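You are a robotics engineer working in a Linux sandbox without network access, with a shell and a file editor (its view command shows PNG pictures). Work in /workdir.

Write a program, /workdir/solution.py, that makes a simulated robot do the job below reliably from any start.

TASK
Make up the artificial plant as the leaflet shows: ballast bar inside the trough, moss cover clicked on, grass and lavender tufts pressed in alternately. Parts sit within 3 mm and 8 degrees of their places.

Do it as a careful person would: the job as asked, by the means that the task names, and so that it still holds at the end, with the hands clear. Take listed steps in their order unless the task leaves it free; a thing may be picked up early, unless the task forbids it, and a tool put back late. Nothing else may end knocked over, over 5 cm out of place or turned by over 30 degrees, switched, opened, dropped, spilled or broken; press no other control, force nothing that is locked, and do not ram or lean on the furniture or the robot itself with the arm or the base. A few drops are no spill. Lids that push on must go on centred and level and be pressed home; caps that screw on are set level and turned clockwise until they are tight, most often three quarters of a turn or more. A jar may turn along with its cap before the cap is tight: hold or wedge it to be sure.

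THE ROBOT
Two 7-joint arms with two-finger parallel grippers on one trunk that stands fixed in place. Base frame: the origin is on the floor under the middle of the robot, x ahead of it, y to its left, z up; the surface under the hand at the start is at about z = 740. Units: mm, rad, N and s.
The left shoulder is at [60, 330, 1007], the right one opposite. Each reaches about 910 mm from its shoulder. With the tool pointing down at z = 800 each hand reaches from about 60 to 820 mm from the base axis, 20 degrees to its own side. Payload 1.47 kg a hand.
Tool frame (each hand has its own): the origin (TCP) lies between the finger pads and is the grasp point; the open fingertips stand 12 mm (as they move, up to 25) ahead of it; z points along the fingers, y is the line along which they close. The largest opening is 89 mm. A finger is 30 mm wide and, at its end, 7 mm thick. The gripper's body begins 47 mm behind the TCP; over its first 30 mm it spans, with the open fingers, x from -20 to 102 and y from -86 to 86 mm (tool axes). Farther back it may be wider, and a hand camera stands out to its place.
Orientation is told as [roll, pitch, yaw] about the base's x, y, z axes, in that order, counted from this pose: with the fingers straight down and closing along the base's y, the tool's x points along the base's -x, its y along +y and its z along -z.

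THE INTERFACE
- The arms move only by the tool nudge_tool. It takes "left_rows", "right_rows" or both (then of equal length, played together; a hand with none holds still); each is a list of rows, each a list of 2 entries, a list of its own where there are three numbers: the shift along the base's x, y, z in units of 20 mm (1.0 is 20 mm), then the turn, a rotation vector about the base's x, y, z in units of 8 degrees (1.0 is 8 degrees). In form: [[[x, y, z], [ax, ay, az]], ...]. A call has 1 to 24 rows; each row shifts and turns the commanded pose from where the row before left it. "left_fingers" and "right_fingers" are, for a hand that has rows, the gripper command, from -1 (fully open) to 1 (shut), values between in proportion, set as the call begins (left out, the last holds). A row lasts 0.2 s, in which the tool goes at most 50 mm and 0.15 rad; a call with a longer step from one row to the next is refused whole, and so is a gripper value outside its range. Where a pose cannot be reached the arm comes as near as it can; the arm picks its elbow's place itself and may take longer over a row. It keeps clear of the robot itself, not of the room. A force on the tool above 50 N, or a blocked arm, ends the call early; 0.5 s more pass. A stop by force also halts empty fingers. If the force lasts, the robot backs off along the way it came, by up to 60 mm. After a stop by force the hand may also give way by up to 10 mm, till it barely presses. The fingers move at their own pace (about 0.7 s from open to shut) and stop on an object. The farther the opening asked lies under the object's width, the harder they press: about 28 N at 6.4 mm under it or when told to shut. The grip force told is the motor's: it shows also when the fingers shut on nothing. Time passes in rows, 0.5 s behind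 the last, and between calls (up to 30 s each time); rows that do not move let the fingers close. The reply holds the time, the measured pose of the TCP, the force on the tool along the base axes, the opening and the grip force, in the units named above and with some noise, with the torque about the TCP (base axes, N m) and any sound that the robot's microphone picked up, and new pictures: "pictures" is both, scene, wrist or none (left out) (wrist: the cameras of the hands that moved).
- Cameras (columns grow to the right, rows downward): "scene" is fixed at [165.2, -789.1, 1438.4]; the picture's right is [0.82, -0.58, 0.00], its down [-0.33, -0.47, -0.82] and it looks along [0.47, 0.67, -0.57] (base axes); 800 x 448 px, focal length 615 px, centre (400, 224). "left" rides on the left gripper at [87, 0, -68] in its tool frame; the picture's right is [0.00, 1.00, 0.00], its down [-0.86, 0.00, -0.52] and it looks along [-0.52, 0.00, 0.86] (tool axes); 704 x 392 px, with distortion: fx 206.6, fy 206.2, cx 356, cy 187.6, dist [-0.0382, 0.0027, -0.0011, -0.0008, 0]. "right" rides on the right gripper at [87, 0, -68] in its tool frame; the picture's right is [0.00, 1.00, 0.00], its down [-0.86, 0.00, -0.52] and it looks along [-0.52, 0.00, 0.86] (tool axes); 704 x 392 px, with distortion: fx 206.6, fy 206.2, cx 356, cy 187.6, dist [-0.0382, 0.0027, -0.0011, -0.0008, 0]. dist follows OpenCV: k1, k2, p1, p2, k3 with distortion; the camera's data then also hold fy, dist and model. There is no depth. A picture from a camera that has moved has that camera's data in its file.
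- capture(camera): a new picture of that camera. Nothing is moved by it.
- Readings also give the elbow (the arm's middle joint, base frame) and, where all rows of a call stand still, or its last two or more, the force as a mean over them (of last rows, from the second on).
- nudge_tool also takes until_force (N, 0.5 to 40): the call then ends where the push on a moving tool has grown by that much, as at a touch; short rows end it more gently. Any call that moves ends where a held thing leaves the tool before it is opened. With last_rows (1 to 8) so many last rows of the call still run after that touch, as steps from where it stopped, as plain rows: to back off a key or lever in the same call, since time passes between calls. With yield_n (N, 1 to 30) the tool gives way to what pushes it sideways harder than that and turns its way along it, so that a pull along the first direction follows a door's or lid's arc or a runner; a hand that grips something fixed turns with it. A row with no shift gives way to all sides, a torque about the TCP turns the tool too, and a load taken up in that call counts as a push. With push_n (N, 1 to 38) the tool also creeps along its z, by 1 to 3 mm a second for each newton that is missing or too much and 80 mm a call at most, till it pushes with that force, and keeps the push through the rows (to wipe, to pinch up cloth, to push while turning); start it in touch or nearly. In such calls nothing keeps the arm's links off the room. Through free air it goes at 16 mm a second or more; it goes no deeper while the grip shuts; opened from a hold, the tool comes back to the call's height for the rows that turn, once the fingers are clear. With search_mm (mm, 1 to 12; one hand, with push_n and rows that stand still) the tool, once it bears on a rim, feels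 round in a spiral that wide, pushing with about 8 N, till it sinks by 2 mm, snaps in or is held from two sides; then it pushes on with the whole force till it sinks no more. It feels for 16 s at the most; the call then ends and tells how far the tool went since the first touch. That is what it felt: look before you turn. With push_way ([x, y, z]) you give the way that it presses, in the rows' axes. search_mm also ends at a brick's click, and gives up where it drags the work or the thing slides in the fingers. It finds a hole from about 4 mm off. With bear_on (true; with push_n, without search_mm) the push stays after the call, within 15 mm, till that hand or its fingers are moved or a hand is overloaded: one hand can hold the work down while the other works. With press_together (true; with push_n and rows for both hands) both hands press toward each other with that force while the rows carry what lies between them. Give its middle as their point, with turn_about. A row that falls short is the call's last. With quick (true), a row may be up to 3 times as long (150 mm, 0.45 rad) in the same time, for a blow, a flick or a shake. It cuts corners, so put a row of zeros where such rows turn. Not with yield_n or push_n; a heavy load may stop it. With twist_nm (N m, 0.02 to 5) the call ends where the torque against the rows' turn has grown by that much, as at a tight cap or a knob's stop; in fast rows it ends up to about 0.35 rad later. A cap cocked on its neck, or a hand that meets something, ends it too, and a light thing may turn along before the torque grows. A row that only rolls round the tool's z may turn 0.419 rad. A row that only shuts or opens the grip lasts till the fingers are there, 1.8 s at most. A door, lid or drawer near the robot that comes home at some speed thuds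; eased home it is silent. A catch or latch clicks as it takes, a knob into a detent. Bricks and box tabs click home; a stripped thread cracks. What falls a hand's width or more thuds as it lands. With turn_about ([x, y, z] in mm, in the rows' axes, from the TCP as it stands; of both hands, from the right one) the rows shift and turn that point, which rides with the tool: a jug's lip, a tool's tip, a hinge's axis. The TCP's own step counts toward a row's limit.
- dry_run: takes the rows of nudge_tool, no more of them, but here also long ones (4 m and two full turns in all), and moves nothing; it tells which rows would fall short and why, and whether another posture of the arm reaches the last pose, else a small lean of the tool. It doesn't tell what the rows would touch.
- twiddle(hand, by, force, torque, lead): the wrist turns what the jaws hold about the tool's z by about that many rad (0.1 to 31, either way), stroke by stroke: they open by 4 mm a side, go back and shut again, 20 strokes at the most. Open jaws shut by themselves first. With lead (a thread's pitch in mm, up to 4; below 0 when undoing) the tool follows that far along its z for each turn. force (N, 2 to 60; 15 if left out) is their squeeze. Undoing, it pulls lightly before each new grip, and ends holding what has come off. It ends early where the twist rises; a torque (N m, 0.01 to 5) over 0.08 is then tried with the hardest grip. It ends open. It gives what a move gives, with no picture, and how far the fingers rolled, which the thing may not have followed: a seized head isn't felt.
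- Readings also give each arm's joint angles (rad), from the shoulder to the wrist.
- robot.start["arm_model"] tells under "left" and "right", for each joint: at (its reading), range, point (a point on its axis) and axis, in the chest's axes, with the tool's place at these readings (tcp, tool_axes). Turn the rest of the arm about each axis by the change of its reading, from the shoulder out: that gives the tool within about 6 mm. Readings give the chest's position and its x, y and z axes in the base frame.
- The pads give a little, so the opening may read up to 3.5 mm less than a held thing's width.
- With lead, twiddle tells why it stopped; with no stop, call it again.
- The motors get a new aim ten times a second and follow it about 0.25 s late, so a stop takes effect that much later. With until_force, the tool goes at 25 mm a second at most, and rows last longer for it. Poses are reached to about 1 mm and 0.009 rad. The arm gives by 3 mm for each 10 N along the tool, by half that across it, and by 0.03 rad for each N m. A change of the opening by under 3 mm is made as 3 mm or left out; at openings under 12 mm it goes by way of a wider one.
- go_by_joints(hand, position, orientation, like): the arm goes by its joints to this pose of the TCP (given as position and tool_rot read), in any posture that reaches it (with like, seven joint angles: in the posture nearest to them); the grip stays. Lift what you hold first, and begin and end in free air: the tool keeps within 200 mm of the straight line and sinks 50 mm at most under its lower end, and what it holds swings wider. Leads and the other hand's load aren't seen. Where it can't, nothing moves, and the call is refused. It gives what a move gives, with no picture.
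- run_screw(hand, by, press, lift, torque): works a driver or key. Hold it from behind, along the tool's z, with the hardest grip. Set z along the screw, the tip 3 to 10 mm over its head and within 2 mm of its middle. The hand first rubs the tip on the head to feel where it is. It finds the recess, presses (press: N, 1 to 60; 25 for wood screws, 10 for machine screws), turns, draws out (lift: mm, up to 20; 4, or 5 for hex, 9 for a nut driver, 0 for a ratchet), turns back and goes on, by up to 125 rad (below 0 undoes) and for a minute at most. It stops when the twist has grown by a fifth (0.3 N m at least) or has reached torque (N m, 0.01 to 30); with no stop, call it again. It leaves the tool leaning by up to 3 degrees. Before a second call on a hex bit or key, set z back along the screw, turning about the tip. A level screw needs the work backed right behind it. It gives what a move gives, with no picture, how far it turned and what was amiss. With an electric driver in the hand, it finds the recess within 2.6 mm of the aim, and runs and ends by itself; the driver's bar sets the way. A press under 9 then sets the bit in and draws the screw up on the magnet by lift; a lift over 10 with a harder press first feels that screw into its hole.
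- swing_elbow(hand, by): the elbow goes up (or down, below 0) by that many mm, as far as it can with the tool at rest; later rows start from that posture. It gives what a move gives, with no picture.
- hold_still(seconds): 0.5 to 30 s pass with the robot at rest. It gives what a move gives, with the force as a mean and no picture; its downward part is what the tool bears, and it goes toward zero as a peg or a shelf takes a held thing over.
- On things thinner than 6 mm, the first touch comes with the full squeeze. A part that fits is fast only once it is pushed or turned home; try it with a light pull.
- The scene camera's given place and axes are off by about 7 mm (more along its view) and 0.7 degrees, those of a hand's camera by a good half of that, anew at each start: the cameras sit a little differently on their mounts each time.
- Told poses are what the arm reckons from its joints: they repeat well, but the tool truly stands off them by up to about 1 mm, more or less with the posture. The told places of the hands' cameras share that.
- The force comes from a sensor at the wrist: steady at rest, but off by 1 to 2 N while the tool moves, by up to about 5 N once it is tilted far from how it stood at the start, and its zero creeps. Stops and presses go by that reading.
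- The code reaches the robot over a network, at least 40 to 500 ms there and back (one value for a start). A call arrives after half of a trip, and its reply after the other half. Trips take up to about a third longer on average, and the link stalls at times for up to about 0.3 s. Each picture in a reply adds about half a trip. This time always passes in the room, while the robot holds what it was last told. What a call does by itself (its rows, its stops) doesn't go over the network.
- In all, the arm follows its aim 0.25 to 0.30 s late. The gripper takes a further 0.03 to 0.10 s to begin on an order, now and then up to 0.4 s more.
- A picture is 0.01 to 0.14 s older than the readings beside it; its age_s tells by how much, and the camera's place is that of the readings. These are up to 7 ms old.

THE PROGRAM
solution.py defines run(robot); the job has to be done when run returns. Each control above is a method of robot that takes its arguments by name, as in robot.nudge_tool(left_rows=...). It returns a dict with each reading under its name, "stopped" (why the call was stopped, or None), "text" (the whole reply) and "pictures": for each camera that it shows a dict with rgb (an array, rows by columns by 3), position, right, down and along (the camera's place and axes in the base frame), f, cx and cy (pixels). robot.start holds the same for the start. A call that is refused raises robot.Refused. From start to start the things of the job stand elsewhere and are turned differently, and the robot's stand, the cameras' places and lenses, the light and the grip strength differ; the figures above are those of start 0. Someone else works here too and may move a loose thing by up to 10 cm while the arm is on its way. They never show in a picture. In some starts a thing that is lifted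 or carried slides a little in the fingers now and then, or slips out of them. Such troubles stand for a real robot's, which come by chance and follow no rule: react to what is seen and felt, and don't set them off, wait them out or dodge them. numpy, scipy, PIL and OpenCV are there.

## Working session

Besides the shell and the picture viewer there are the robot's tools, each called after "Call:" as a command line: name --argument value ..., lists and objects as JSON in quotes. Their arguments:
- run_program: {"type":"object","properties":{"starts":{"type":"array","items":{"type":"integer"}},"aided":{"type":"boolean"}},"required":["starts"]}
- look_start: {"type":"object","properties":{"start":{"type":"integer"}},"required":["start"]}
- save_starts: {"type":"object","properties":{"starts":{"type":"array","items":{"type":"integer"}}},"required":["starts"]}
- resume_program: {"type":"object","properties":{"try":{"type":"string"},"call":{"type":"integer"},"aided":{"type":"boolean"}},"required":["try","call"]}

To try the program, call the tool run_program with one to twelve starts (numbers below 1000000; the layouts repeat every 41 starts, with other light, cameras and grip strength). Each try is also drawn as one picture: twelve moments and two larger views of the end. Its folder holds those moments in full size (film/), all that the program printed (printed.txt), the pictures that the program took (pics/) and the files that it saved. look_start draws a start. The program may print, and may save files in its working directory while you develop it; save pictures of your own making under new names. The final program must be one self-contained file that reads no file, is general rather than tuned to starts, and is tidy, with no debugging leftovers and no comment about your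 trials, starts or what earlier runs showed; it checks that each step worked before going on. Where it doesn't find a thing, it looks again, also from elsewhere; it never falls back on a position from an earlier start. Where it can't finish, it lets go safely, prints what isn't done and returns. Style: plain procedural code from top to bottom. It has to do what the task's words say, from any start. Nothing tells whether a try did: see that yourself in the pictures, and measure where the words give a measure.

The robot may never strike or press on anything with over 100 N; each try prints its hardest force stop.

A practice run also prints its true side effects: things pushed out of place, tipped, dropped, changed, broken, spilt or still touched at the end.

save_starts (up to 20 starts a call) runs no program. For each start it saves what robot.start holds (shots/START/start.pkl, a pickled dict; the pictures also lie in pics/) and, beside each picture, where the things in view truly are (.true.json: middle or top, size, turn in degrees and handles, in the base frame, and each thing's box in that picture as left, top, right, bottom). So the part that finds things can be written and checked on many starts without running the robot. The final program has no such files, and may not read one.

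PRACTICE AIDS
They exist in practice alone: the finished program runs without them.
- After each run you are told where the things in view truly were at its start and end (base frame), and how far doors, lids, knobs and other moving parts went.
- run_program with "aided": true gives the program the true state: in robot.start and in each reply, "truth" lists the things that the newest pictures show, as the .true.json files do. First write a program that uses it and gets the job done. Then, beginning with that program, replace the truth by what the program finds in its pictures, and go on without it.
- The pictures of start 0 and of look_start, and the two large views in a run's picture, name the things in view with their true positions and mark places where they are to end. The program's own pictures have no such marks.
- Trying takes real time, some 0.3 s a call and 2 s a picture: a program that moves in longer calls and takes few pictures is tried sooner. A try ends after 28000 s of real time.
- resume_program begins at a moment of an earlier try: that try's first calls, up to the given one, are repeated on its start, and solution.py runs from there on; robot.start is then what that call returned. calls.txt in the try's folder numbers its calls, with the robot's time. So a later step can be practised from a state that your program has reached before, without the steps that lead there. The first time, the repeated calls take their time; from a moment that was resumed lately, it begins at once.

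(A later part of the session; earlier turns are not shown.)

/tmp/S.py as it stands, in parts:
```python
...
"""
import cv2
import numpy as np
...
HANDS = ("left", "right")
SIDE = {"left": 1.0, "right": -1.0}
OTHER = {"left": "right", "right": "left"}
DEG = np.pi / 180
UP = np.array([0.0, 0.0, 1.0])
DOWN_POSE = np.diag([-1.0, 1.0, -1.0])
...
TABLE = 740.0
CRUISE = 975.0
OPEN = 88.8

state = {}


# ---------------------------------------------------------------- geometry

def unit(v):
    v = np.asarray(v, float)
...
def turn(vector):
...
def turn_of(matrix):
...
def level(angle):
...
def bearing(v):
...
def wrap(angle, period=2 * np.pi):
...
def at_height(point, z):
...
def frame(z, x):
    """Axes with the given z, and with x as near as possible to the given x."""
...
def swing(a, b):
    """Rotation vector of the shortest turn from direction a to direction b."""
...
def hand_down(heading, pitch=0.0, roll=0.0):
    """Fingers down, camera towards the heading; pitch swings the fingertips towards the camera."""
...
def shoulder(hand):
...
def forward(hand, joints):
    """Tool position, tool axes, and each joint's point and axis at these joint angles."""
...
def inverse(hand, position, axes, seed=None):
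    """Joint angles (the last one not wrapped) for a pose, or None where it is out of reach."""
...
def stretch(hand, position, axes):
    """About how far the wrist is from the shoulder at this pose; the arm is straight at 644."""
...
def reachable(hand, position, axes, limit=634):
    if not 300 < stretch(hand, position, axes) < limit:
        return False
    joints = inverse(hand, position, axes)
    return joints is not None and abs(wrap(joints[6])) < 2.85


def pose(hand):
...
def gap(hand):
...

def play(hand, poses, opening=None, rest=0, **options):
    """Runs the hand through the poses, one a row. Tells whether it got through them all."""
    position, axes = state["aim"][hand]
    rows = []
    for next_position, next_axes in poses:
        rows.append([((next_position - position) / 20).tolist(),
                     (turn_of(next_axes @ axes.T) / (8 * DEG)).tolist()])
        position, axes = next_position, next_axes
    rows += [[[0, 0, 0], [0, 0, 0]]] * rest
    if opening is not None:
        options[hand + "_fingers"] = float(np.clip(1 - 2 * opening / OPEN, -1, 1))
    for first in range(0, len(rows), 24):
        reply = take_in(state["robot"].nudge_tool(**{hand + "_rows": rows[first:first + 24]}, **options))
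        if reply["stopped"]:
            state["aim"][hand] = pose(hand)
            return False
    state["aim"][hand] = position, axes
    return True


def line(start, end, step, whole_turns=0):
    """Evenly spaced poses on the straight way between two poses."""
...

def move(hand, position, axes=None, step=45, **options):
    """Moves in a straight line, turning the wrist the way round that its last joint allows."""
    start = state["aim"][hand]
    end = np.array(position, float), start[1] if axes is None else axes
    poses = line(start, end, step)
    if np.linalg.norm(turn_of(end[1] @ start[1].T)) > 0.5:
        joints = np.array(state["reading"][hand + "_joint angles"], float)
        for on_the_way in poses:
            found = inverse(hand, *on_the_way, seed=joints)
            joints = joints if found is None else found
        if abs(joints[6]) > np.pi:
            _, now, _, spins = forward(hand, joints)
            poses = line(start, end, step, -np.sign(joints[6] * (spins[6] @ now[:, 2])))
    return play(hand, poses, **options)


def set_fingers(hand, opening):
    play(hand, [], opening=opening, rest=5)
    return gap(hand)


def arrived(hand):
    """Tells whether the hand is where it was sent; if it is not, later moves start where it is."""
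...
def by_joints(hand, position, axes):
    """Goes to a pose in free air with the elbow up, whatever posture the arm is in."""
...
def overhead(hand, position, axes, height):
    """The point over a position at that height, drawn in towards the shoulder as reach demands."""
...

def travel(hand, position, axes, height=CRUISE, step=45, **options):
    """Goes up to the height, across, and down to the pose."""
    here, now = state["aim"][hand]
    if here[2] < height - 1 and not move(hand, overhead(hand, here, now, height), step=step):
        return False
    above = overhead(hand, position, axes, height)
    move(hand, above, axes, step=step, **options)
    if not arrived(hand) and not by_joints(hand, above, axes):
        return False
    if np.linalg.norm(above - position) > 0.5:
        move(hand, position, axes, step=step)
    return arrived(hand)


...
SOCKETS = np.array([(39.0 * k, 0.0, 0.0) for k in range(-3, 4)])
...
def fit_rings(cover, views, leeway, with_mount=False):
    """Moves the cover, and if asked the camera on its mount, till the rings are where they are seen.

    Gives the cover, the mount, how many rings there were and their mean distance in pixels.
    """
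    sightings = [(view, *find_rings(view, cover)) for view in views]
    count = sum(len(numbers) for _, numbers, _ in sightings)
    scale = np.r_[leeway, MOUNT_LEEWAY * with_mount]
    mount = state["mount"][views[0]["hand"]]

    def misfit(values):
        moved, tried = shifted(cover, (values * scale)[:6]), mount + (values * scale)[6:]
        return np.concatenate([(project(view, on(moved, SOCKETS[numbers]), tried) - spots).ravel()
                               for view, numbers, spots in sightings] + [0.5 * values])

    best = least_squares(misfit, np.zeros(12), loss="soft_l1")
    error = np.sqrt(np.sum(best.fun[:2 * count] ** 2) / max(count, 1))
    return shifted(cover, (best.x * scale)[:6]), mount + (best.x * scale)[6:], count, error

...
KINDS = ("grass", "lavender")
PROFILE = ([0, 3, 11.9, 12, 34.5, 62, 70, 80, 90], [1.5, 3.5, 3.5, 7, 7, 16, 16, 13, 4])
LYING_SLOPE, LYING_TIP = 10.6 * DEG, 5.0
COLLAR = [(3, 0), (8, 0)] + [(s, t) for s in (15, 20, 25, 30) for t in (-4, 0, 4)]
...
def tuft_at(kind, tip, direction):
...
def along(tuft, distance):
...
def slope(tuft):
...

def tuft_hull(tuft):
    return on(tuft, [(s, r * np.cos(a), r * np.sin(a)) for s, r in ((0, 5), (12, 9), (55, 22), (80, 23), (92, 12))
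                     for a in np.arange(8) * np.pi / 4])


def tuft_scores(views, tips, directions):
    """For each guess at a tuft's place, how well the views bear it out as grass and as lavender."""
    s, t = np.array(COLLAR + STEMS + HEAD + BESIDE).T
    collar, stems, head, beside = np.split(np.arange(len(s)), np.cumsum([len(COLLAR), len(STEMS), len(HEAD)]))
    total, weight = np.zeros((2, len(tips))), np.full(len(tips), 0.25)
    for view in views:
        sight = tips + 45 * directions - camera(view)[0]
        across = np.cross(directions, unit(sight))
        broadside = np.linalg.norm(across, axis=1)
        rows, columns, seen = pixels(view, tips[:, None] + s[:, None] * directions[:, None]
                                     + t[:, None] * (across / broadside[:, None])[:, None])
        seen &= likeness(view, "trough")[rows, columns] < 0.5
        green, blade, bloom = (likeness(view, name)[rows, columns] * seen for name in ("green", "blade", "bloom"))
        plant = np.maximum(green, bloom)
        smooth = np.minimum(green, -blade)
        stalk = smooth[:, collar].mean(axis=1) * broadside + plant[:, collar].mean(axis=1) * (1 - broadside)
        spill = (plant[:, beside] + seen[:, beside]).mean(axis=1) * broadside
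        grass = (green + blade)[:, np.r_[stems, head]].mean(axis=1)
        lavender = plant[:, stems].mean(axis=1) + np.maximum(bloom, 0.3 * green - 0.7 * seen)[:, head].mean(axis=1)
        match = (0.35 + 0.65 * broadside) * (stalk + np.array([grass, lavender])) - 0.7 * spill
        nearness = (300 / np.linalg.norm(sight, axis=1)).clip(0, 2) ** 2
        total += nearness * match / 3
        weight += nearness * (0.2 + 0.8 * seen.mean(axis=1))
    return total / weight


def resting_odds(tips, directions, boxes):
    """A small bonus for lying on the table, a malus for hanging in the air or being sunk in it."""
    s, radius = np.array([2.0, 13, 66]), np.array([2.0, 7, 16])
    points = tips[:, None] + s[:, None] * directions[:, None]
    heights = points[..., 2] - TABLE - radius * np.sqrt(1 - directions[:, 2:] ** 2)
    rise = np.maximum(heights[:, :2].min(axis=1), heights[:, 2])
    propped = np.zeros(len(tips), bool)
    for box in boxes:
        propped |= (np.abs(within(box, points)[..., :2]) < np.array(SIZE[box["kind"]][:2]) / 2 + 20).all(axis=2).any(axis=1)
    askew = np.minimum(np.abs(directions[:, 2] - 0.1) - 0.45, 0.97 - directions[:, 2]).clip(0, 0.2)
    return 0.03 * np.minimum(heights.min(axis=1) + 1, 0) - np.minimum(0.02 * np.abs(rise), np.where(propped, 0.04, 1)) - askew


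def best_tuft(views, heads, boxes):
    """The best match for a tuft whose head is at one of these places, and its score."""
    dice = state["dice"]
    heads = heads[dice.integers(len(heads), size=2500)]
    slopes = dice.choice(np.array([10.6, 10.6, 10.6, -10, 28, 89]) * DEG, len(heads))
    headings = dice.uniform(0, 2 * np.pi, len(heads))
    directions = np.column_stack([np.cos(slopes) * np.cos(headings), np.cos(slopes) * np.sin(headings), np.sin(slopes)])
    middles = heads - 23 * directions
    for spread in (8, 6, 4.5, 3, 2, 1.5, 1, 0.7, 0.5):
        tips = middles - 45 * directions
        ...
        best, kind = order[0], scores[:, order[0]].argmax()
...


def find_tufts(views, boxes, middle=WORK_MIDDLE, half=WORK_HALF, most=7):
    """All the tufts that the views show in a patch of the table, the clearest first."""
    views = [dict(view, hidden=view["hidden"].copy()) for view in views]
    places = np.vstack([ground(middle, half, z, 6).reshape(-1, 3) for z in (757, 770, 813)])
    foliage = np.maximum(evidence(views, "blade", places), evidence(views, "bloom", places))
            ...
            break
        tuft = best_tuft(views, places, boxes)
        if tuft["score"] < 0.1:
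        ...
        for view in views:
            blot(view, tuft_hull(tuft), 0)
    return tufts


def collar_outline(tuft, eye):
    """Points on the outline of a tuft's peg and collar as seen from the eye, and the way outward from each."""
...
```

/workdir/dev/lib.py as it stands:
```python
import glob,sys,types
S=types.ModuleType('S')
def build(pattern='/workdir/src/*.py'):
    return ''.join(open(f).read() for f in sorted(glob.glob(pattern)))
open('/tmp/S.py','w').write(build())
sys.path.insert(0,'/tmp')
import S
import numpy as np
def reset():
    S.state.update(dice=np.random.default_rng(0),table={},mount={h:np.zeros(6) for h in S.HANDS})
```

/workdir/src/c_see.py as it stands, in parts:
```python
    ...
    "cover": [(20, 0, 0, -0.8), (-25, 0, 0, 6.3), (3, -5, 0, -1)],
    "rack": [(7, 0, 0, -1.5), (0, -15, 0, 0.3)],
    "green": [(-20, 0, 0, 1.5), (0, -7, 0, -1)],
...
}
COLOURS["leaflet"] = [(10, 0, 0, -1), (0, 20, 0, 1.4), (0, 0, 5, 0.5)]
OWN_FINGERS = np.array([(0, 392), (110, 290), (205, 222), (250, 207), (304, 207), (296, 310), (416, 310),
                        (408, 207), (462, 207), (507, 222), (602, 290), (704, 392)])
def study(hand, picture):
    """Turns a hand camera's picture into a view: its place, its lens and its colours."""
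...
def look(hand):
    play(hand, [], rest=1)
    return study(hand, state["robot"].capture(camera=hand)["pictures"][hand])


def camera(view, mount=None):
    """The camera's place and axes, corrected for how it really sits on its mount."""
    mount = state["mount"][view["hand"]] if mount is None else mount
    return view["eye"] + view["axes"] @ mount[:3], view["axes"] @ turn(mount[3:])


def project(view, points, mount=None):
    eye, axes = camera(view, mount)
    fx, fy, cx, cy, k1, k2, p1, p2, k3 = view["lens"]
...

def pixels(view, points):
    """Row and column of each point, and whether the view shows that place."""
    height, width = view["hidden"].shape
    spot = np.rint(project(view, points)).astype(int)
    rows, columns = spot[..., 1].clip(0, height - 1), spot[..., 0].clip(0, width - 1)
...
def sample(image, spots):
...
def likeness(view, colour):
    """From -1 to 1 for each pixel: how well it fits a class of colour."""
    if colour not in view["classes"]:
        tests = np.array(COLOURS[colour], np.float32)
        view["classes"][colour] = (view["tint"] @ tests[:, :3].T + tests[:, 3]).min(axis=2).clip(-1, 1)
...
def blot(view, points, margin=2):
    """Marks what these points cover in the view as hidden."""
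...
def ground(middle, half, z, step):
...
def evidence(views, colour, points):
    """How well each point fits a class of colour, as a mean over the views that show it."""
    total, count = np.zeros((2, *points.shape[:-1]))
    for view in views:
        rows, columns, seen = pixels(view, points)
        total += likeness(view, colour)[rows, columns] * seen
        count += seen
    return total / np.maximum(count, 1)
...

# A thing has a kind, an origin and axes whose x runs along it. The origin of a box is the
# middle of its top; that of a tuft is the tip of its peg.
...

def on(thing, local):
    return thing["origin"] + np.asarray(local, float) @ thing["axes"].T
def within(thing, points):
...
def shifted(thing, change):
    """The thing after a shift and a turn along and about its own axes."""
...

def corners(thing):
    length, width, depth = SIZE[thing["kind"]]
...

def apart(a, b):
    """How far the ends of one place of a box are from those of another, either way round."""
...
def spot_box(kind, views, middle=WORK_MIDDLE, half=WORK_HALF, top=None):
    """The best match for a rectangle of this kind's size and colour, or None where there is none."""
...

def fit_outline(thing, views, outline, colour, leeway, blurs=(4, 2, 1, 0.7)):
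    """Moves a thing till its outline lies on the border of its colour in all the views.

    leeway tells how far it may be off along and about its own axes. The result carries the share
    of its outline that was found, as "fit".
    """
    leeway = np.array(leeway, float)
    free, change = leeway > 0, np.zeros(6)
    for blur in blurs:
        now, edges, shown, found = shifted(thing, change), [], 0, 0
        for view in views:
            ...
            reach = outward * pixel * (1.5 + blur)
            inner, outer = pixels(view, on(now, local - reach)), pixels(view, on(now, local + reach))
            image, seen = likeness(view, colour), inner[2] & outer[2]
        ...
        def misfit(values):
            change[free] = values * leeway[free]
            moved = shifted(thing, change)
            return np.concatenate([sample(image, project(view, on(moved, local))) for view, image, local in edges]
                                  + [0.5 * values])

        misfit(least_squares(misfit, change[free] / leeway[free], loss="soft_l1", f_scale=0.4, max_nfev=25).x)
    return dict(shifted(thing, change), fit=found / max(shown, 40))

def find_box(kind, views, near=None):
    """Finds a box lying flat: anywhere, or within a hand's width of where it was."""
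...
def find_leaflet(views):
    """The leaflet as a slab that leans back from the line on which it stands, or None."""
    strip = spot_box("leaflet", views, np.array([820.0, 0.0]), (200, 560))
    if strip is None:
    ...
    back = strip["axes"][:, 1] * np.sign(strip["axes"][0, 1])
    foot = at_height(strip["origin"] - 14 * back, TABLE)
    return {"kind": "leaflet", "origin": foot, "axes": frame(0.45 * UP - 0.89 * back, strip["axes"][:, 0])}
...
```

```bash
cd /workdir && python3 - <<'E'
s=open('src/a_head.py').read()
s=s.replace("CRUISE = 975.0\n","")
s=s.replace("state = {}\n",'''state = {}


class Setback(Exception):
    """A step did not work out; the hands are freed, the table is looked over and it is tried again."""
''')
open('src/a_head.py','w').write(s)

s=open('src/b_arm.py').read()
a=s.index("def move(hand"); b=s.index("def set_fingers")
s=s[:a]+'''def route(hand, start, end, step=45):
    """The straight way between two poses, with the wrist turning the way round that its last joint allows."""
    poses = line(start, end, step)
    if np.linalg.norm(turn_of(end[1] @ start[1].T)) > 0.5:
        joints = np.array(state["reading"][hand + "_joint angles"], float)
        for on_the_way in [start] + poses:
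            found = inverse(hand, *on_the_way, seed=joints)
            joints = joints if found is None else found
        if abs(joints[6]) > np.pi:
            _, now, _, spins = forward(hand, joints)
            poses = line(start, end, step, -np.sign(joints[6] * (spins[6] @ now[:, 2])))
    return poses


def move(hand, position, axes=None, step=45, **options):
    start = state["aim"][hand]
    end = np.array(position, float), start[1] if axes is None else axes
    return play(hand, route(hand, start, end, step), **options)


def nudge(hand, shift, step=45, **options):
    return move(hand, state["aim"][hand][0] + shift, step=step, **options)


'''+s[b:]
s=s[:s.index("def travel(")].rstrip()+"\n"
s=s.replace("abs(wrap(joints[6])) < 2.85","abs(wrap(joints[6])) < 2.88")
s=s.replace('''        if reply["stopped"]:
            state["aim"][hand] = pose(hand)
''','''        if reply["stopped"]:
            state["aim"][hand] = pose(hand)
            check_hold(hand)
''')
s=s.replace('''def play(hand''','''def check_hold(hand):
    if state["held"][hand] and gap(hand) < 6:
        raise Setback(f"the {state['held'][hand]['kind']} slipped out of the {hand} hand")


def play(hand''')
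open('src/b_arm.py','w').write(s)

s=open('src/c_see.py').read()
s=s.replace('''COLOURS["leaflet"] = [(10, 0, 0, -1), (0, 20, 0, 1.4), (0, 0, 5, 0.5)]
''','')
s=s.replace('''    "rack": [''','''    "margin": [(10, 0, 0, -1), (0, 20, 0, 1.4), (0, 0, 5, 0.5)],
    "rack": [''')
s=s.replace('''    if colour not in view["classes"]:
''','''    if colour == "planter":
        return np.max([likeness(view, part) for part in ("trough", "cover", "green", "bloom")], axis=0)
    if colour not in view["classes"]:
''')
s=s.replace('''    play(hand, [], rest=1)
    return study(hand, state["robot"].capture(camera=hand)["pictures"][hand])
''','''    play(hand, [], rest=1)
    view = study(hand, state["robot"].capture(camera=hand)["pictures"][hand])
    if "leaflet" in state["things"]:
        blot(view, body(state["things"]["leaflet"]))
    return view
''')
a=s.index("# A thing has a kind"); b=s.index("def on(thing")
s=s[:a]+'''# A thing has a kind, an origin and axes whose x runs along it. The origin of a box is the middle
# of its top, that of a tuft the tip of its peg. The planter is the trough with its cover on; the
# margin is the white strip at the foot of the leaflet.
SIZE = {"trough": (292, 58, 50), "bar": (200, 30, 28), "cover": (292, 58, 9.5), "planter": (292, 58, 59.5),
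        "rack": (210, 96, 17), "margin": (420, 24, 5), "leaflet": (440, 305, 40)}
TOP = {"trough": 790.0, "bar": 768.0, "cover": 757.0, "planter": 799.5, "rack": 757.0, "margin": 745.0}
WORK_MIDDLE, WORK_HALF = np.array([580.0, 0.0]), (380, 720)


'''+s[b:]
a=s.index("def corners(thing)"); b=s.index("def apart(")
s=s[:a]+'''def lattice(spans, spacing):
    ticks = [np.linspace(low, high, 2 + int((high - low) / spacing)) for low, high in spans]
    return np.stack(np.meshgrid(*ticks), axis=-1).reshape(-1, 3)


def body(thing):
    """Points all over a thing, a tuft's leaves included."""
    if thing["kind"] in KINDS:
        return on(thing, [(s, r * np.cos(a), r * np.sin(a)) for a in np.arange(8) * np.pi / 4
                          for s, r in ((0, 4), (12, 8), (32, 9), (55, 22), (80, 23), (92, 12))])
    length, width, depth = SIZE[thing["kind"]]
    return on(thing, lattice([(-length / 2, length / 2), (-width / 2, width / 2), (-depth, 0)], 30))


'''+s[b:]
s=s.replace('spot_box("leaflet"','spot_box("margin"')
a=s.index("    foot = at_height(strip")
s=s[:a]+'''    middle = at_height(strip["origin"] - 14 * back, TABLE) + 148 * (0.89 * UP + 0.45 * back)
    return {"kind": "leaflet", "origin": middle, "axes": frame(0.45 * UP - 0.89 * back, strip["axes"][:, 0])}
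'''
# outline fit: optional slack of the camera
s=s.replace('''def fit_outline(thing, views, outline, colour, leeway, blurs=(4, 2, 1, 0.7)):''','''def fit_outline(thing, views, outline, colour, leeway, blurs=(4, 2, 1, 0.7), slack=0):''')
s=s.replace('''    leeway tells how far it may be off along and about its own axes. The result carries the share
    of its outline that was found, as "fit".
    """
    leeway = np.array(leeway, float)
    free, change = leeway > 0, np.zeros(6)
''','''    leeway tells how far it may be off along and about its own axes, slack how far the camera may
    be off sideways. The result carries the share of its outline that was found, as "fit".
    """
    leeway = np.r_[leeway, slack, slack, 0, 0, 0, 0]
    free, change = leeway > 0, np.zeros(12)
''')
s=s.replace("now, edges, shown, found = shifted(thing, change), [], 0, 0","now, edges, shown, found = shifted(thing, change[:6]), [], 0, 0")
s=s.replace("inner, outer = pixels(view, on(now, local - reach)), pixels(view, on(now, local + reach))","inner, outer = (pixels(view, on(now, local + side * reach), change[6:]) for side in (-1, 1))")
s=s.replace('''            moved = shifted(thing, change)
            return np.concatenate([sample(image, project(view, on(moved, local))) for view, image, local in edges]
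                                  + [0.5 * values])''','''            moved = shifted(thing, change[:6])
            return np.concatenate([sample(image, project(view, on(moved, local), change[6:]))
                                   for view, image, local in edges] + [0.5 * values])''')
s=s.replace("return dict(shifted(thing, change), fit=","return dict(shifted(thing, change[:6]), fit=")
s=s.replace('''def camera(view, mount=None):
    """The camera's place and axes, corrected for how it really sits on its mount."""
    mount = state["mount"][view["hand"]] if mount is None else mount
''','''def camera(view, extra=0):
    """The camera's place and axes, corrected for how it really sits on its mount."""
    mount = state["mount"][view["hand"]] + extra
''')
s=s.replace("def project(view, points, mount=None):\n    eye, axes = camera(view, mount)","def project(view, points, extra=0):\n    eye, axes = camera(view, extra)")
s=s.replace("def pixels(view, points):","def pixels(view, points, extra=0):").replace("np.rint(project(view, points)).astype(int)","np.rint(project(view, points, extra)).astype(int)")
open('src/c_see.py','w').write(s)

s=open('src/d_rings.py').read()
s=s.replace('''    mount = state["mount"][views[0]["hand"]]
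''','')
s=s.replace('''        moved, tried = shifted(cover, (values * scale)[:6]), mount + (values * scale)[6:]
        return np.concatenate([(project(view, on(moved, SOCKETS[numbers]), tried) - spots).ravel()''','''        moved = shifted(cover, (values * scale)[:6])
        return np.concatenate([(project(view, on(moved, SOCKETS[numbers]), (values * scale)[6:]) - spots).ravel()''')
s=s.replace('''    return shifted(cover, (best.x * scale)[:6]), mount + (best.x * scale)[6:], count, error''','''    rings = [number for _, numbers, _ in sightings for number in numbers]
    return dict(shifted(cover, (best.x * scale)[:6]), rings=rings, error=error, mount=(best.x * scale)[6:])''')
s=s.replace('''    Gives the cover, the mount, how many rings there were and their mean distance in pixels.''','''    The result carries the numbers of the "rings", their mean "error" in pixels and the change of "mount".''')
open('src/d_rings.py','w').write(s)

s=open('src/e_tufts.py').read()
a=s.index("def tuft_hull"); b=s.index("def tuft_scores")
s=s[:a]+s[b:]
s=s.replace("blot(view, tuft_hull(tuft), 0)","blot(view, body(tuft), 0)")
s=s.replace('''    places = np.vstack([ground(middle, half, z, 6)''','''    for view in views:
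        for thing in planted():
            blot(view, body(thing))
    places = np.vstack([ground(middle, half, z, 6)''')
s=s.replace("def find_tufts(views, boxes, middle","def find_tufts(views, middle").replace("best_tuft(views, places, boxes)","best_tuft(views, places)")
s=s.replace("def best_tuft(views, heads, boxes)","def best_tuft(views, heads)").replace("resting_odds(tips, directions, boxes)","resting_odds(tips, directions)")
s=s.replace("    for box in boxes:\n",'    for box in state["things"].values():\n')
s=s.replace('''def tuft_scores(''','''def planted(numbers=None, planter=None):
    """The tufts that stand in the planter's sockets."""
    numbers = state["planted"] if numbers is None else numbers
    return [tuft_at(KINDS[number % 2], on(planter or state["things"]["planter"], SOCKETS[number] - SEATED * UP), UP)
            for number in numbers]


def tuft_scores(''')
s=s.replace("LYING_SLOPE, LYING_TIP = 10.6 * DEG, 5.0","LYING_SLOPE, SEATED = 10.6 * DEG, 12.5")
s+='''

def search(score, leeway):
    """The shift and turn, within about the leeway, that scores best; score rates many of them at once."""
    tries = state["dice"].normal(0, 1, (800, 6)) * leeway
    for spread in (0.5, 0.3, 0.2, 0.1, 0.05, 0):
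        best = tries[np.argsort(0.004 * np.sum((tries / (leeway + 1e-9)) ** 2, axis=1) - score(tries))[:25]]
        tries = np.vstack([best, np.repeat(best, 12, axis=0) + state["dice"].normal(0, spread, (300, 6)) * leeway])
    return best[0]


def settle_tuft(tuft, views, leeway, pivot, whole):
    """Moves a tuft to where the views show its peg and collar, and if whole, its leaves as well.

    It turns about the point that lies the length of pivot from its tip.
    """
    outlines = [(view, *collar_outline(tuft, camera(view)[0])) for view in views]
    hinge = np.array([pivot, 0.0, 0.0])

    def moved(local, changes):
        return on(tuft, local + changes[:, None, :3] + np.cross(changes[:, None, 3:], local - hinge))

    def score(changes):
        total = np.zeros(len(changes))
        for view, local, outward in outlines:
            image = cv2.GaussianBlur(likeness(view, "green"), (0, 0), 1.2)
            for side in (-1, 1):
                rows, columns, seen = pixels(view, moved(local + 2 * side * outward, changes))
                total -= side * (image[rows, columns] * seen).mean(axis=1) / (2 * len(views))
        if whole:
            ends = moved(np.array([(0.0, 0, 0), (1, 0, 0)]), changes)
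            total += 1.5 * tuft_scores(views, ends[:, 0], unit(ends[:, 1] - ends[:, 0]))[KINDS.index(tuft["kind"])]
        return total

    change = search(score, np.array(leeway, float))
    change[:3] += hinge - turn(change[3:]) @ hinge
    return dict(shifted(tuft, change), score=score(change[None] - np.r_[hinge - turn(change[3:]) @ hinge, 0, 0, 0])[0])
'''
s=s.replace('''    change[:3] += hinge - turn(change[3:]) @ hinge
    return dict(shifted(tuft, change), score=score(change[None] - np.r_[hinge - turn(change[3:]) @ hinge, 0, 0, 0])[0])
''','''    return dict(shifted(tuft, change + np.r_[hinge - turn(change[3:]) @ hinge, 0, 0, 0]), score=score(change[None])[0])
''')
open('src/e_tufts.py','w').write(s)
E
cat > src/f_room.py <<'E'

# ---------------------------------------------------------------- keeping clear of things

CAMERA = np.array([87.0, 0.0, -68.0])
PALM = np.vstack([lattice(spans, 18) for spans in (
    [(-22, 22), (-52, 52), (-64, -47)], [(-38, 38), (-52, 52), (-190, -82)],
    [(72, 104), (-16, 16), (-98, -62)], [(-62, -38), (-20, 20), (-120, -80)])])


def fingertips(opening):
    """How far the fingertips stand ahead of the tool's origin."""
    return np.interp(opening, (0, 14, 33, 45, 60, OPEN), (24.5, 25.3, 24.5, 23.4, 20.8, 12.4))


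def hand_shape(opening):
    """Points all over the gripper, in its own axes."""
    tip, pad = fingertips(opening), opening / 2
    finger = np.vstack([lattice([(-15, 15), (pad, pad + 7), (tip - 7, tip)], 8),
                        lattice([(-15, 15), (pad, pad + 14), (tip - 40, tip - 9)], 11),
                        lattice([(-15, 15), (pad + 14, pad + 28), (tip - 54, tip - 44)], 16),
                        lattice([(-15, 15), (pad + 28, 60 + 0.3 * opening), (-50, -33)], 18)])
    return np.vstack([finger, finger * (1, -1, 1), PALM])


def distance(thing, points):
    """How far each point is from a thing; below zero inside it."""
    local = within(thing, points)
    if thing["kind"] in KINDS:
        s = local[..., 0].clip(0, 90)
        beyond = np.stack([np.abs(local[..., 0] - 45) - 45,
                           np.linalg.norm(local[..., 1:], axis=-1) - np.interp(s, *PROFILE)], axis=-1)
    else:
        half = np.array(SIZE[thing["kind"]]) / 2
        beyond = np.abs(local + half[2] * UP) - half
    return np.linalg.norm(np.maximum(beyond, 0), axis=-1) + np.minimum(beyond.max(axis=-1), 0)


def others(*but):
    """Everything on the table but these."""
    things = [*state["things"].values(), *state["tufts"], *planted()]
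    return [thing for thing in things if not any(thing is spared for spared in but)]


def clearance(points, things):
    """The least room between the points and the things; the leaflet is given a wider berth."""
    return min([distance(thing, points).min() - 8 * (thing["kind"] == "leaflet") for thing in things], default=100.0)


def room(position, axes, opening, things):
    return clearance(position + hand_shape(opening) @ axes.T, things)


def relative(thing, position, axes):
    return dict(thing, origin=(thing["origin"] - position) @ axes, axes=axes.T @ thing["axes"])


def absolute(thing, position, axes):
    return dict(thing, origin=position + axes @ thing["origin"], axes=axes @ thing["axes"])


def hand_pose(held, place):
    """The pose of the hand that brings what it holds to a place."""
    axes = place["axes"] @ held["axes"].T
    return place["origin"] - axes @ held["origin"], axes


def bulk(hand):
    """Points all over the gripper and what it holds, in its own axes."""
    held = state["held"][hand]
    return np.vstack([hand_shape(gap(hand))] + ([body(held)] if held else []))


def flight_height(hand, axes):
    """The height from which on the hand, turned like this, passes over all but the leaflet."""
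    tops = [body(thing)[:, 2].max() for thing in others(state["things"].get("leaflet"))]
    return max(tops + [TOP["planter"]]) + 14 - (bulk(hand) @ axes[2]).min()


def rise(hand, height, step=45):
    here, axes = state["aim"][hand]
    if here[2] < height - 1:
        move(hand, overhead(hand, here, axes, height), step=step)


def travel(hand, position, axes, step=45):
    """Goes up, across over everything and round the leaflet, and ends at the pose or over it."""
    now = state["aim"][hand][1]
    rise(hand, flight_height(hand, now), step)
    start = state["aim"][hand]
    end = overhead(hand, position, axes, flight_height(hand, axes)), axes
    poses, points = route(hand, start, end, step), bulk(hand)
    leaflet = [state["things"][name] for name in state["things"] if name == "leaflet"]
    lift = max(flight_height(hand, spin) - place[2] for place, spin in poses[::3])
    if lift > 6 or min(clearance(place + points @ spin.T, leaflet) for place, spin in poses) < 6:
        first, second = ((np.array([min(place[0], 520), place[1], place[2] + max(lift, 0)]), spin)
                         for place, spin in (start, end))
        poses = line(start, first, step) + route(hand, first, second, step) + line(second, end, step)
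    if not play(hand, poses):
        raise Setback(f"the {hand} hand was stopped on its way")
    if not arrived(hand) and not by_joints(hand, *end):
        raise Setback(f"the {hand} hand does not get to where it should be")


def park(hand):
    spot = np.array([400.0, 480 * SIDE[hand], 1000.0])
    if np.linalg.norm(pose(hand)[0] - spot) > 10:
        travel(hand, spot, hand_down(0.0))


def outward(hand, point):
    return bearing(point - shoulder(hand))


def look_from(hand, position, axes):
    """A view from this pose, or from as near to it as is safe."""
    position = overhead(hand, position, axes, flight_height(hand, axes))
    leaflet = [state["things"][name] for name in state["things"] if name == "leaflet"]
    while clearance(position + bulk(hand) @ axes.T, leaflet) < 10:
        position = position + (-6, 0, 6)
    travel(hand, position, axes)
    return look(hand)
E
cat > src/g_survey.py <<'E'

# ---------------------------------------------------------------- looking the table over

def sweep(attempt):
    """Views of the whole table from both hands; each attempt takes them from somewhere else."""
    side, views = (260, 150, 380)[attempt % 3], []
    for hand in HANDS:
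        for x, pitch in ((400, 12), (590, 25)):
            travel(hand, np.array([x, side * SIDE[hand], 1030.0]), hand_down(0.0, pitch * DEG))
            play(hand, [], rest=1)
            views.append(study(hand, state["robot"].capture(camera=hand)["pictures"][hand]))
        park(hand)
    return views


def survey():
    """Finds everything that is on the table, afresh."""
    for _ in range(3):
        views = sweep(state["surveys"])
        state["surveys"] += 1
        things = {"leaflet": find_leaflet(views)}
        for view in views if things["leaflet"] else []:
            blot(view, body(things["leaflet"]))
        for kind in ["rack"] + state["parts"]:
            things[kind] = find_box(kind, views)
        missing = [kind for kind in state["parts"] if not things[kind]]
        if missing:
            continue
        state["things"] = {kind: thing for kind, thing in things.items() if thing}
        if "planter" in things:
            take_stock(views)
        state["tufts"] = find_tufts(views, most=7 - len(state["planted"]))
        state["views"] = views
        note("survey", *[show(t) for t in others()])  # DEBUG
        return
    raise Setback(f"the {missing[0]} is nowhere to be seen")


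def take_stock(views):
    """Sets the planter by its rings, and strikes any socket whose ring shows off the planted ones."""
    planter = fit_rings(state["things"]["planter"], views, (10, 10, 0, 0, 0, 0.05))
    state["things"]["planter"] = planter


def measure(hand, kind):
    """Finds a box exactly, from above with its whole length in view."""
    box = state["things"][kind]
    length = SIZE[kind][0]
    for _ in range(3):
        heading = outward(hand, box["origin"])
        heading += wrap(bearing(box["axes"][:, 0]) - heading, np.pi)
        axes = hand_down(heading, 15 * DEG)
        view = look_from(hand, box["origin"] + length * (0.15 * level(heading) + 0.8 * UP) - axes @ CAMERA, axes)
        found = find_box(kind, [view], box)
        if found is None:
            break
        if kind in ("cover", "planter"):
            found = fit_rings(found, [view], (4, 4, 0, 0, 0, 0.03))
        moved, box = apart(found, box), found
        state["things"][kind] = box
        note("measure", hand, show(box), box["fit"], moved, box.get("rings"), box.get("error"))  # DEBUG
        if moved < 20:
            return box
    raise Setback(f"the {kind} is not where it was")


def calibrate(hand, kind):
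    """Finds how a hand's camera sits on its mount, from three views of the rings on the cover."""
    box = measure(hand, kind)
    views = []
    for angle in (-85, 0, 85):
        axes = hand_down(outward(hand, box["origin"]) + angle * DEG)
        views.append(look_from(hand, box["origin"] + 105 * UP - 40 * axes[:, 0], axes))
    for _ in range(2):
        box = fit_rings(box, views, (10, 10, 0, 0, 0, 0.05), with_mount=True)
        state["mount"][hand] = state["mount"][hand] + box["mount"]
    note("calibrate", hand, state["mount"][hand], len(box["rings"]), box["error"], show(box))  # DEBUG
    if len(box["rings"]) < 10 or box["error"] > 0.5:
        state["mount"][hand] = np.zeros(6)
        raise Setback(f"the {hand} camera's views of the {kind} do not agree")
    state["things"][kind] = box


def check_unmoved(views):
    """Makes sure that the boxes in these views still are where they were."""
    for kind, box in state["things"].items():
        if kind != "leaflet":
            length, width, _ = SIZE[kind]
            for end in (-1, 1):
                points = on(box, lattice([(0, length / 2 - 12), (12 - width / 2, width / 2 - 12), (0, 0)], 10) * (end, 1, 1))
                bare = evidence(views, "table", points)
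                if np.count_nonzero(bare) > 30 and np.mean(bare[bare != 0] > 0) > 0.4:
                    raise Setback(f"the {kind} has been moved")
E
cat > src/h_grip.py <<'E'

# ---------------------------------------------------------------- taking up and putting down

def grasp(hand, thing, position, axes, opening, widths):
    """Comes in along the fingers, shuts them on a thing and makes sure that they hold it."""
    travel(hand, position - 75 * axes[:, 2], axes)
    near = position - 30 * axes[:, 2]
    if state["aim"][hand][0][2] > position[2] + 90 or abs(gap(hand) - opening) > 3:
        set_fingers(hand, opening)
    poses = line(state["aim"][hand], (position - 55 * axes[:, 2], axes), 25) + [(near, axes)]
    if not (play(hand, poses, until_force=8) and move(hand, position, step=4, until_force=7)):
        note("touch", pose(hand)[0] - position)  # DEBUG
        if np.linalg.norm(pose(hand)[0] - position) > 3:
            raise Setback(f"something is in the way of the fingers at the {thing['kind']}")
        nudge(hand, UP)
    width = set_fingers(hand, 0)
    note("grasp", hand, thing["kind"], width, pose(hand)[0] - position)  # DEBUG
    if not widths[0] < width < widths[1]:
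        set_fingers(hand, opening)
        raise Setback(f"the fingers did not shut on the {thing['kind']}")
    state["held"][hand] = relative(thing, *pose(hand))
    state["things"].pop(thing["kind"], None)
    state["tufts"] = [tuft for tuft in state["tufts"] if tuft is not thing]


def release(hand, opening):
    """Lets go, draws back along the fingers and opens them wide once they are over everything."""
    state["held"][hand] = None
    set_fingers(hand, opening)
    position, axes = state["aim"][hand]
    back = position - 35 * axes[:, 2]
    play(hand, line((position, axes), (back, axes), 12)
         + line((back, axes), (overhead(hand, back, axes, flight_height(hand, axes)), axes), 30))
    play(hand, [], opening=OPEN, rest=2)


def lower(hand, position, axes, force, beyond):
    """Brings the hand down to a pose, and a little beyond till it feels a touch. Gives how high over it that was."""
    travel(hand, position, axes, step=30)
    move(hand, position + 28 * UP, step=20)
    move(hand, position + 12 * UP, step=5, until_force=force + 3)
    if arrived(hand):
        move(hand, position - beyond * UP, step=2, until_force=force)
    check_hold(hand)
    return pose(hand)[0][2] - position[2]


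def free_places(hand, held):
    """Places on the table for what a hand holds, those with the most room first."""
    kind, things, places = held["kind"], others(), []
    spots = ground((520, 0), (180, 480), TABLE, 20).reshape(-1, 3)
    spots = spots[evidence(state["views"], "table", spots) > -0.9] if kind in KINDS else spots
    start = absolute(held, *pose(hand))
    for heading in np.arange(0, 360, 30) * DEG:
        axes = frame(UP, level(heading))
        if kind in KINDS:
            spine = spots[:, None] + np.outer((-45, -20, 0, 25, 45), level(heading)) + 15 * UP
            ends, users, wanted = spine[:, [1]], ["left"], 85
        else:
            spine = spots[:, None] + np.outer(np.linspace(-0.5, 0.5, 9) * SIZE[kind][0], level(heading)) + 15 * UP
            ends, users, wanted = spine[:, [1, 7]] if kind in ("trough", "planter") else spine[:, [4]], ["right"], 150
        space = np.min([distance(thing, spine).min(axis=1) - 60 * (thing["origin"][2] > 780 and thing["kind"] in KINDS)
                        for thing in things] + [spine[..., 0].min(axis=1) - 250], axis=0)
        far = np.linalg.norm((ends - shoulder(users[0]))[..., :2], axis=-1)
        cost = (np.maximum(wanted - space, 0) + 3 * np.maximum(55 - space, 0) + 3 * np.maximum(far.max(axis=1) - 620, 0)
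                + 3 * np.maximum(330 - far.min(axis=1), 0) + 0.03 * np.linalg.norm(spots - start["origin"], axis=1)
                + 3 * abs(wrap(heading - bearing(start["axes"][:, 0]))))
        if kind in KINDS:
            cost += 60 * (np.cos(heading - np.arctan2(*(spots - shoulder("left"))[:, 1::-1].T)) > 0.3)
        places += [(cost[k], spots[k], axes) for k in np.flatnonzero(space > 45)]
    return sorted(places, key=lambda place: place[0])


def resting_poses(held, spot, axes):
    """The ways in which the held thing can be set down at a place, the gentlest first."""
    if held["kind"] not in KINDS:
        return [dict(held, origin=at_height(spot, TOP[held["kind"]]), axes=axes)]
    return [dict(held, origin=spot - 45 * axes[:, 0] + height * UP, axes=axes @ turn([0, -angle, 0]))
            for angle, height in ((LYING_SLOPE, 5), (20 * DEG, 3), (29 * DEG, 2))]


def put_down(hand):
    """Sets what the hand holds down where there is room, and where the hand that needs it next can reach."""
    held = state["held"][hand]
    if held["kind"] in KINDS:
        held = dict(held, axes=np.roll(frame(held["axes"][:, 0], np.cross((0.3, 0, -1), held["axes"][:, 0])), 1, axis=1))
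    opening = min(gap(hand) + 18, OPEN)
    for _, spot, axes in free_places(hand, held):
        for place in resting_poses(held, spot, axes):
            position, spin = hand_pose(held, place)
            if (stretch(hand, position + 60 * UP, spin) < 625 and (position + hand_shape(gap(hand)) @ spin.T)[:, 2].min() > TABLE
                    and room(position, spin, opening, others()) > 8 and reachable(hand, position, spin)):
                height = lower(hand, position, spin, 3, 5)
                note("put down", hand, show(place), height)  # DEBUG
                if held["kind"] in KINDS:
                    state["tufts"].append(tuft_at(held["kind"], at_height(place["origin"], TABLE + 5),
                                                  axes @ turn([0, -LYING_SLOPE, 0])[:, 0]))
                else:
                    state["things"][held["kind"]] = place
                release(hand, opening)
                return
    raise Setback(f"there is no room to put the {held['kind']} down")


# How far under a box's top the fingertips take hold of it.
BITE = {"trough": 25, "planter": 32, "bar": 20, "cover": 9}


def box_grips(hand, box, bite, offsets, pitches):
    """Poses and openings with which a hand can take a box across its width, the best first."""
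    width, things, grips = SIZE[box["kind"]][1], others(box), []
    for offset in offsets:
        for pitch in pitches:
            for heading in bearing(box["axes"][:, 0]) + np.array([0, np.pi]):
                axes = hand_down(heading, pitch * DEG)
                tips = on(box, (offset, 0, 0)) - (bite - 15 * abs(np.sin(pitch * DEG))) * UP
                position = tips - fingertips(width) * axes[:, 2]
                for opening in (width + 20, width + 10):
                    space = room(position, axes, opening, things)
                    cost = abs(offset) + abs(pitch) + 3 * max(6 - space, 0) + (width + 20 - opening) / 2
                    if space > -1 and reachable(hand, position, axes, 637):
                        cost += abs(wrap(heading - outward(hand, position)))
                        grips.append((cost, position, axes, opening))
    return sorted(grips, key=lambda grip: grip[0])


def take_box(hand, box, grip):
    width = SIZE[box["kind"]][1]
    grasp(hand, box, *grip[1:], (width - 4.5, width + 3))
    state["held"][hand]["origin"][1] = 0
    state["held"][hand]["axes"] = frame(state["held"][hand]["axes"][:, 2], state["held"][hand]["axes"][:, 0] * (1, 0, 1))


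def shift_box(kind):
    """Sets a box down where there is room round it and the right hand reaches it well."""
    offsets = {"bar": (0, -25, 25, -50, 50), "planter": (0, -20, 20, -40, 40)}.get(kind, (0, -40, 40, -80, 80))
    pitches = (0,) if kind == "cover" else (0, 15, -15, 28, -28)
    options = {hand: box_grips(hand, state["things"][kind], BITE[kind], offsets, pitches) for hand in HANDS}
    hand = min(HANDS, key=lambda hand: options[hand][0][0] + 10 * (hand == "left") if options[hand] else np.inf)
    park(OTHER[hand])
    box = measure(hand, kind)
    grips = box_grips(hand, box, BITE[kind], offsets, pitches)
    if not grips:
        raise Setback(f"neither hand can get hold of the {kind}")
    take_box(hand, box, grips[0])
    put_down(hand)
E
cat > src/i_parts.py <<'E'

# ---------------------------------------------------------------- the bar and the cover

BAR_BITE, RIM_DEPTH = 5.5, 8.0


def fitting_plan(part, trough, bite, height):
    """A grip on a part with which the right hand can set it over the trough, its top at this height."""
    for grip in box_grips("right", part, bite, (0, -12, 12, -24, 24), (0,)):
        held = relative(part, *grip[1:3])
        for flip in (0, np.pi):
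            place = {"origin": at_height(trough["origin"], height), "axes": trough["axes"] @ turn(flip * UP)}
            position, axes = hand_pose(held, place)
            if (reachable("right", position + 30 * UP, axes, 622) and abs(wrap(bearing(axes[:, 0]) - outward("right", position))) < 2.5
                    and room(position, axes, grip[3], others(part, trough)) > 3):
                return grip, place
    return None


def ready_to_fit(kind, bite, height):
    """Measures the trough and a part, moving either nearer if need be. Gives the part, a grip and its place."""
    for _ in range(3):
        things = state["things"]
        if not fitting_plan(things[kind], things["trough"], bite, height):
            shift_box("trough" if box_grips("right", things[kind], bite, (0, -12, 12, -24, 24), (0,)) else kind)
            continue
        park("left")
        trough, part = measure("right", "trough"), measure("right", kind)
        plan = fitting_plan(part, trough, bite, height)
        if plan:
            return part, *plan
    raise Setback(f"the right hand cannot bring the {kind} to the trough")


def check_load_and_trough(place):
    """From beside the trough: sees how the part lies in the fingers, and that the trough has stayed."""
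    trough = state["things"]["trough"]
    position, axes = hand_pose(state["held"]["right"], place)
    aside = trough["axes"][:, 1] * np.sign(trough["axes"][:, 1] @ (shoulder("right") - position))
    view = look_from("right", at_height(position + 125 * aside, 890), axes)
    part = absolute(state["held"]["right"], *pose("right"))
    if part["kind"] == "cover":
        seen = fit_rings(part, [view], (5, 0.3, 3, 0, 0.1, 0.003))
    else:
        seen = fit_outline(part, [view], box_outline, "bar", (5, 0.3, 3, 0, 0.1, 0.003))
    note("in hand", within(part, seen["origin"]), turn_of(part["axes"].T @ seen["axes"]) / DEG, seen.get("fit"), seen.get("rings"), seen.get("error"))  # DEBUG
    blot(view, body(seen), 4)
    found = find_box("trough", [view], trough)
    note("trough aside", found and (within(trough, found["origin"]), apart(found, trough), found["fit"]))  # DEBUG


def put_bar_in():
    """The fingers do not fit deep into the trough, so they hold the bar by its top edges and let it go just over its seat."""
    bar, grip, place = ready_to_fit("bar", BAR_BITE, TOP["trough"] - RIM_DEPTH + BAR_BITE)
    take_box("right", bar, grip)
    check_load_and_trough(place)
    height = lower("right", *hand_pose(state["held"]["right"], place), 3, 4)
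    note("bar lowered", height, state["reading"]["right_ft_force"])  # DEBUG
    release("right", 35)
    state["parts"].remove("bar")
    trough = measure("right", "trough")
    view = look("right")
    seat = dict(trough, kind="bar", origin=at_height(trough["origin"], 772))
    seen = fit_outline(seat, [view], box_outline, "bar", (5, 3, 0, 0, 0, 0.03))
    note("bar seated", within(seat, seen["origin"]), turn_of(seat["axes"].T @ seen["axes"]) / DEG, seen["fit"])  # DEBUG


def click_cover_on():
    cover, grip, place = ready_to_fit("cover", BITE["cover"], TOP["planter"])
    take_box("right", cover, grip)
    check_load_and_trough(place)
    state["heard"] = []
    height = lower("right", *hand_pose(state["held"]["right"], place), 4, 4)
    note("cover lowered", height, state["reading"]["right_ft_force"])  # DEBUG
    if height > 4:
        raise Setback("the cover does not go into the trough")
    for force in (27, 36):
        if not snapped():
            play("right", [], rest=10, push_n=force)
    state["aim"]["right"] = pose("right")
    note("cover pressed", state["heard"], pose("right")[0], state["reading"]["right_ft_force"])  # DEBUG
    if not snapped():
        raise Setback("the cover does not click")
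    state["things"]["planter"] = dict(state["things"].pop("trough"), kind="planter", origin=place["origin"])
    state["parts"] = ["planter"]
    release("right", 76)


def snapped():
    return any("snap" in line for line in state["heard"])
E
cat > src/j_plant.py <<'E'

# ---------------------------------------------------------------- the tufts

COLLAR_HOLD, HEAD_HOLD, CROWN_HOLD = 20, 64, 73
MEETING = {"origin": np.array([450.0, 10.0, 925.0]), "axes": frame(level(np.pi / 2) + 0.47 * UP, UP)}
SHOWN_OFF = 165


def tuft_grip(hand, tuft, by_collar, things=None, least=1.5):
    """The best pose and opening for taking a tuft from the side, with its cost, or None.

    By the collar, the camera stays on the peg's side, which leaves the head free for the other hand.
    """
    things = [thing for thing in things or others(tuft) if distance(thing, along(tuft, 45.0)) < 190]
    if slope(tuft) > 1.0:
        leans, rolls = ([] if by_collar else [50]), np.arange(0, 360, 20)
        tuft = dict(tuft, axes=tuft_at("", along(tuft, 45.0) - 45 * UP, UP)["axes"], origin=along(tuft, 60.0) - 60 * UP)
    elif by_collar:
        leans, rolls = (10, 2, -6, -14, 18), (0, -7, 7, -14, 14)
    else:
        leans, rolls = (10, -5, -20, 25, 40), (0, -12, 12, -24, 24)
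    holds, width = ((COLLAR_HOLD,), 14) if by_collar else ((HEAD_HOLD,), 32)
    options = []
    for lean, roll, skew, flip in itertools.product(leans, rolls, (0, -9, 9), (0,) if by_collar else (0, 180)):
        axes = (tuft["axes"] @ turn([roll * DEG, 0, 0]) @ turn([0, lean * DEG, 0]) @ DOWN_POSE
                @ turn([0, 0, (skew + flip) * DEG]))
        tilt = np.arccos(np.clip(-axes[2, 2], -1, 1)) / DEG
        for hold, bite, play_room in itertools.product(holds, (8, 6, 4, 2), (10, 6)):
            position = along(tuft, float(hold)) - (fingertips(width) - bite) * axes[:, 2]
            cost = 0.25 * tilt + 0.6 * abs(skew) + (8 - bite) ** 2 / 3 + (10 - play_room) + 0.1 * flip / 18
            options.append((cost, position, axes, width + 2 * play_room))
    best = None
    for cost, position, axes, opening in sorted(options, key=lambda option: option[0]):
        if best and cost > best[0]:
            break
        shape = position + hand_shape(opening) @ axes.T
        if stretch(hand, position, axes) > 636 or shape[:, 2].min() < TABLE + 1.8:
            continue
        space = clearance(shape, things)
        cost += 2 * max(6 - space, 0) + 0.2 * max(stretch(hand, position, axes) - 615, 0)
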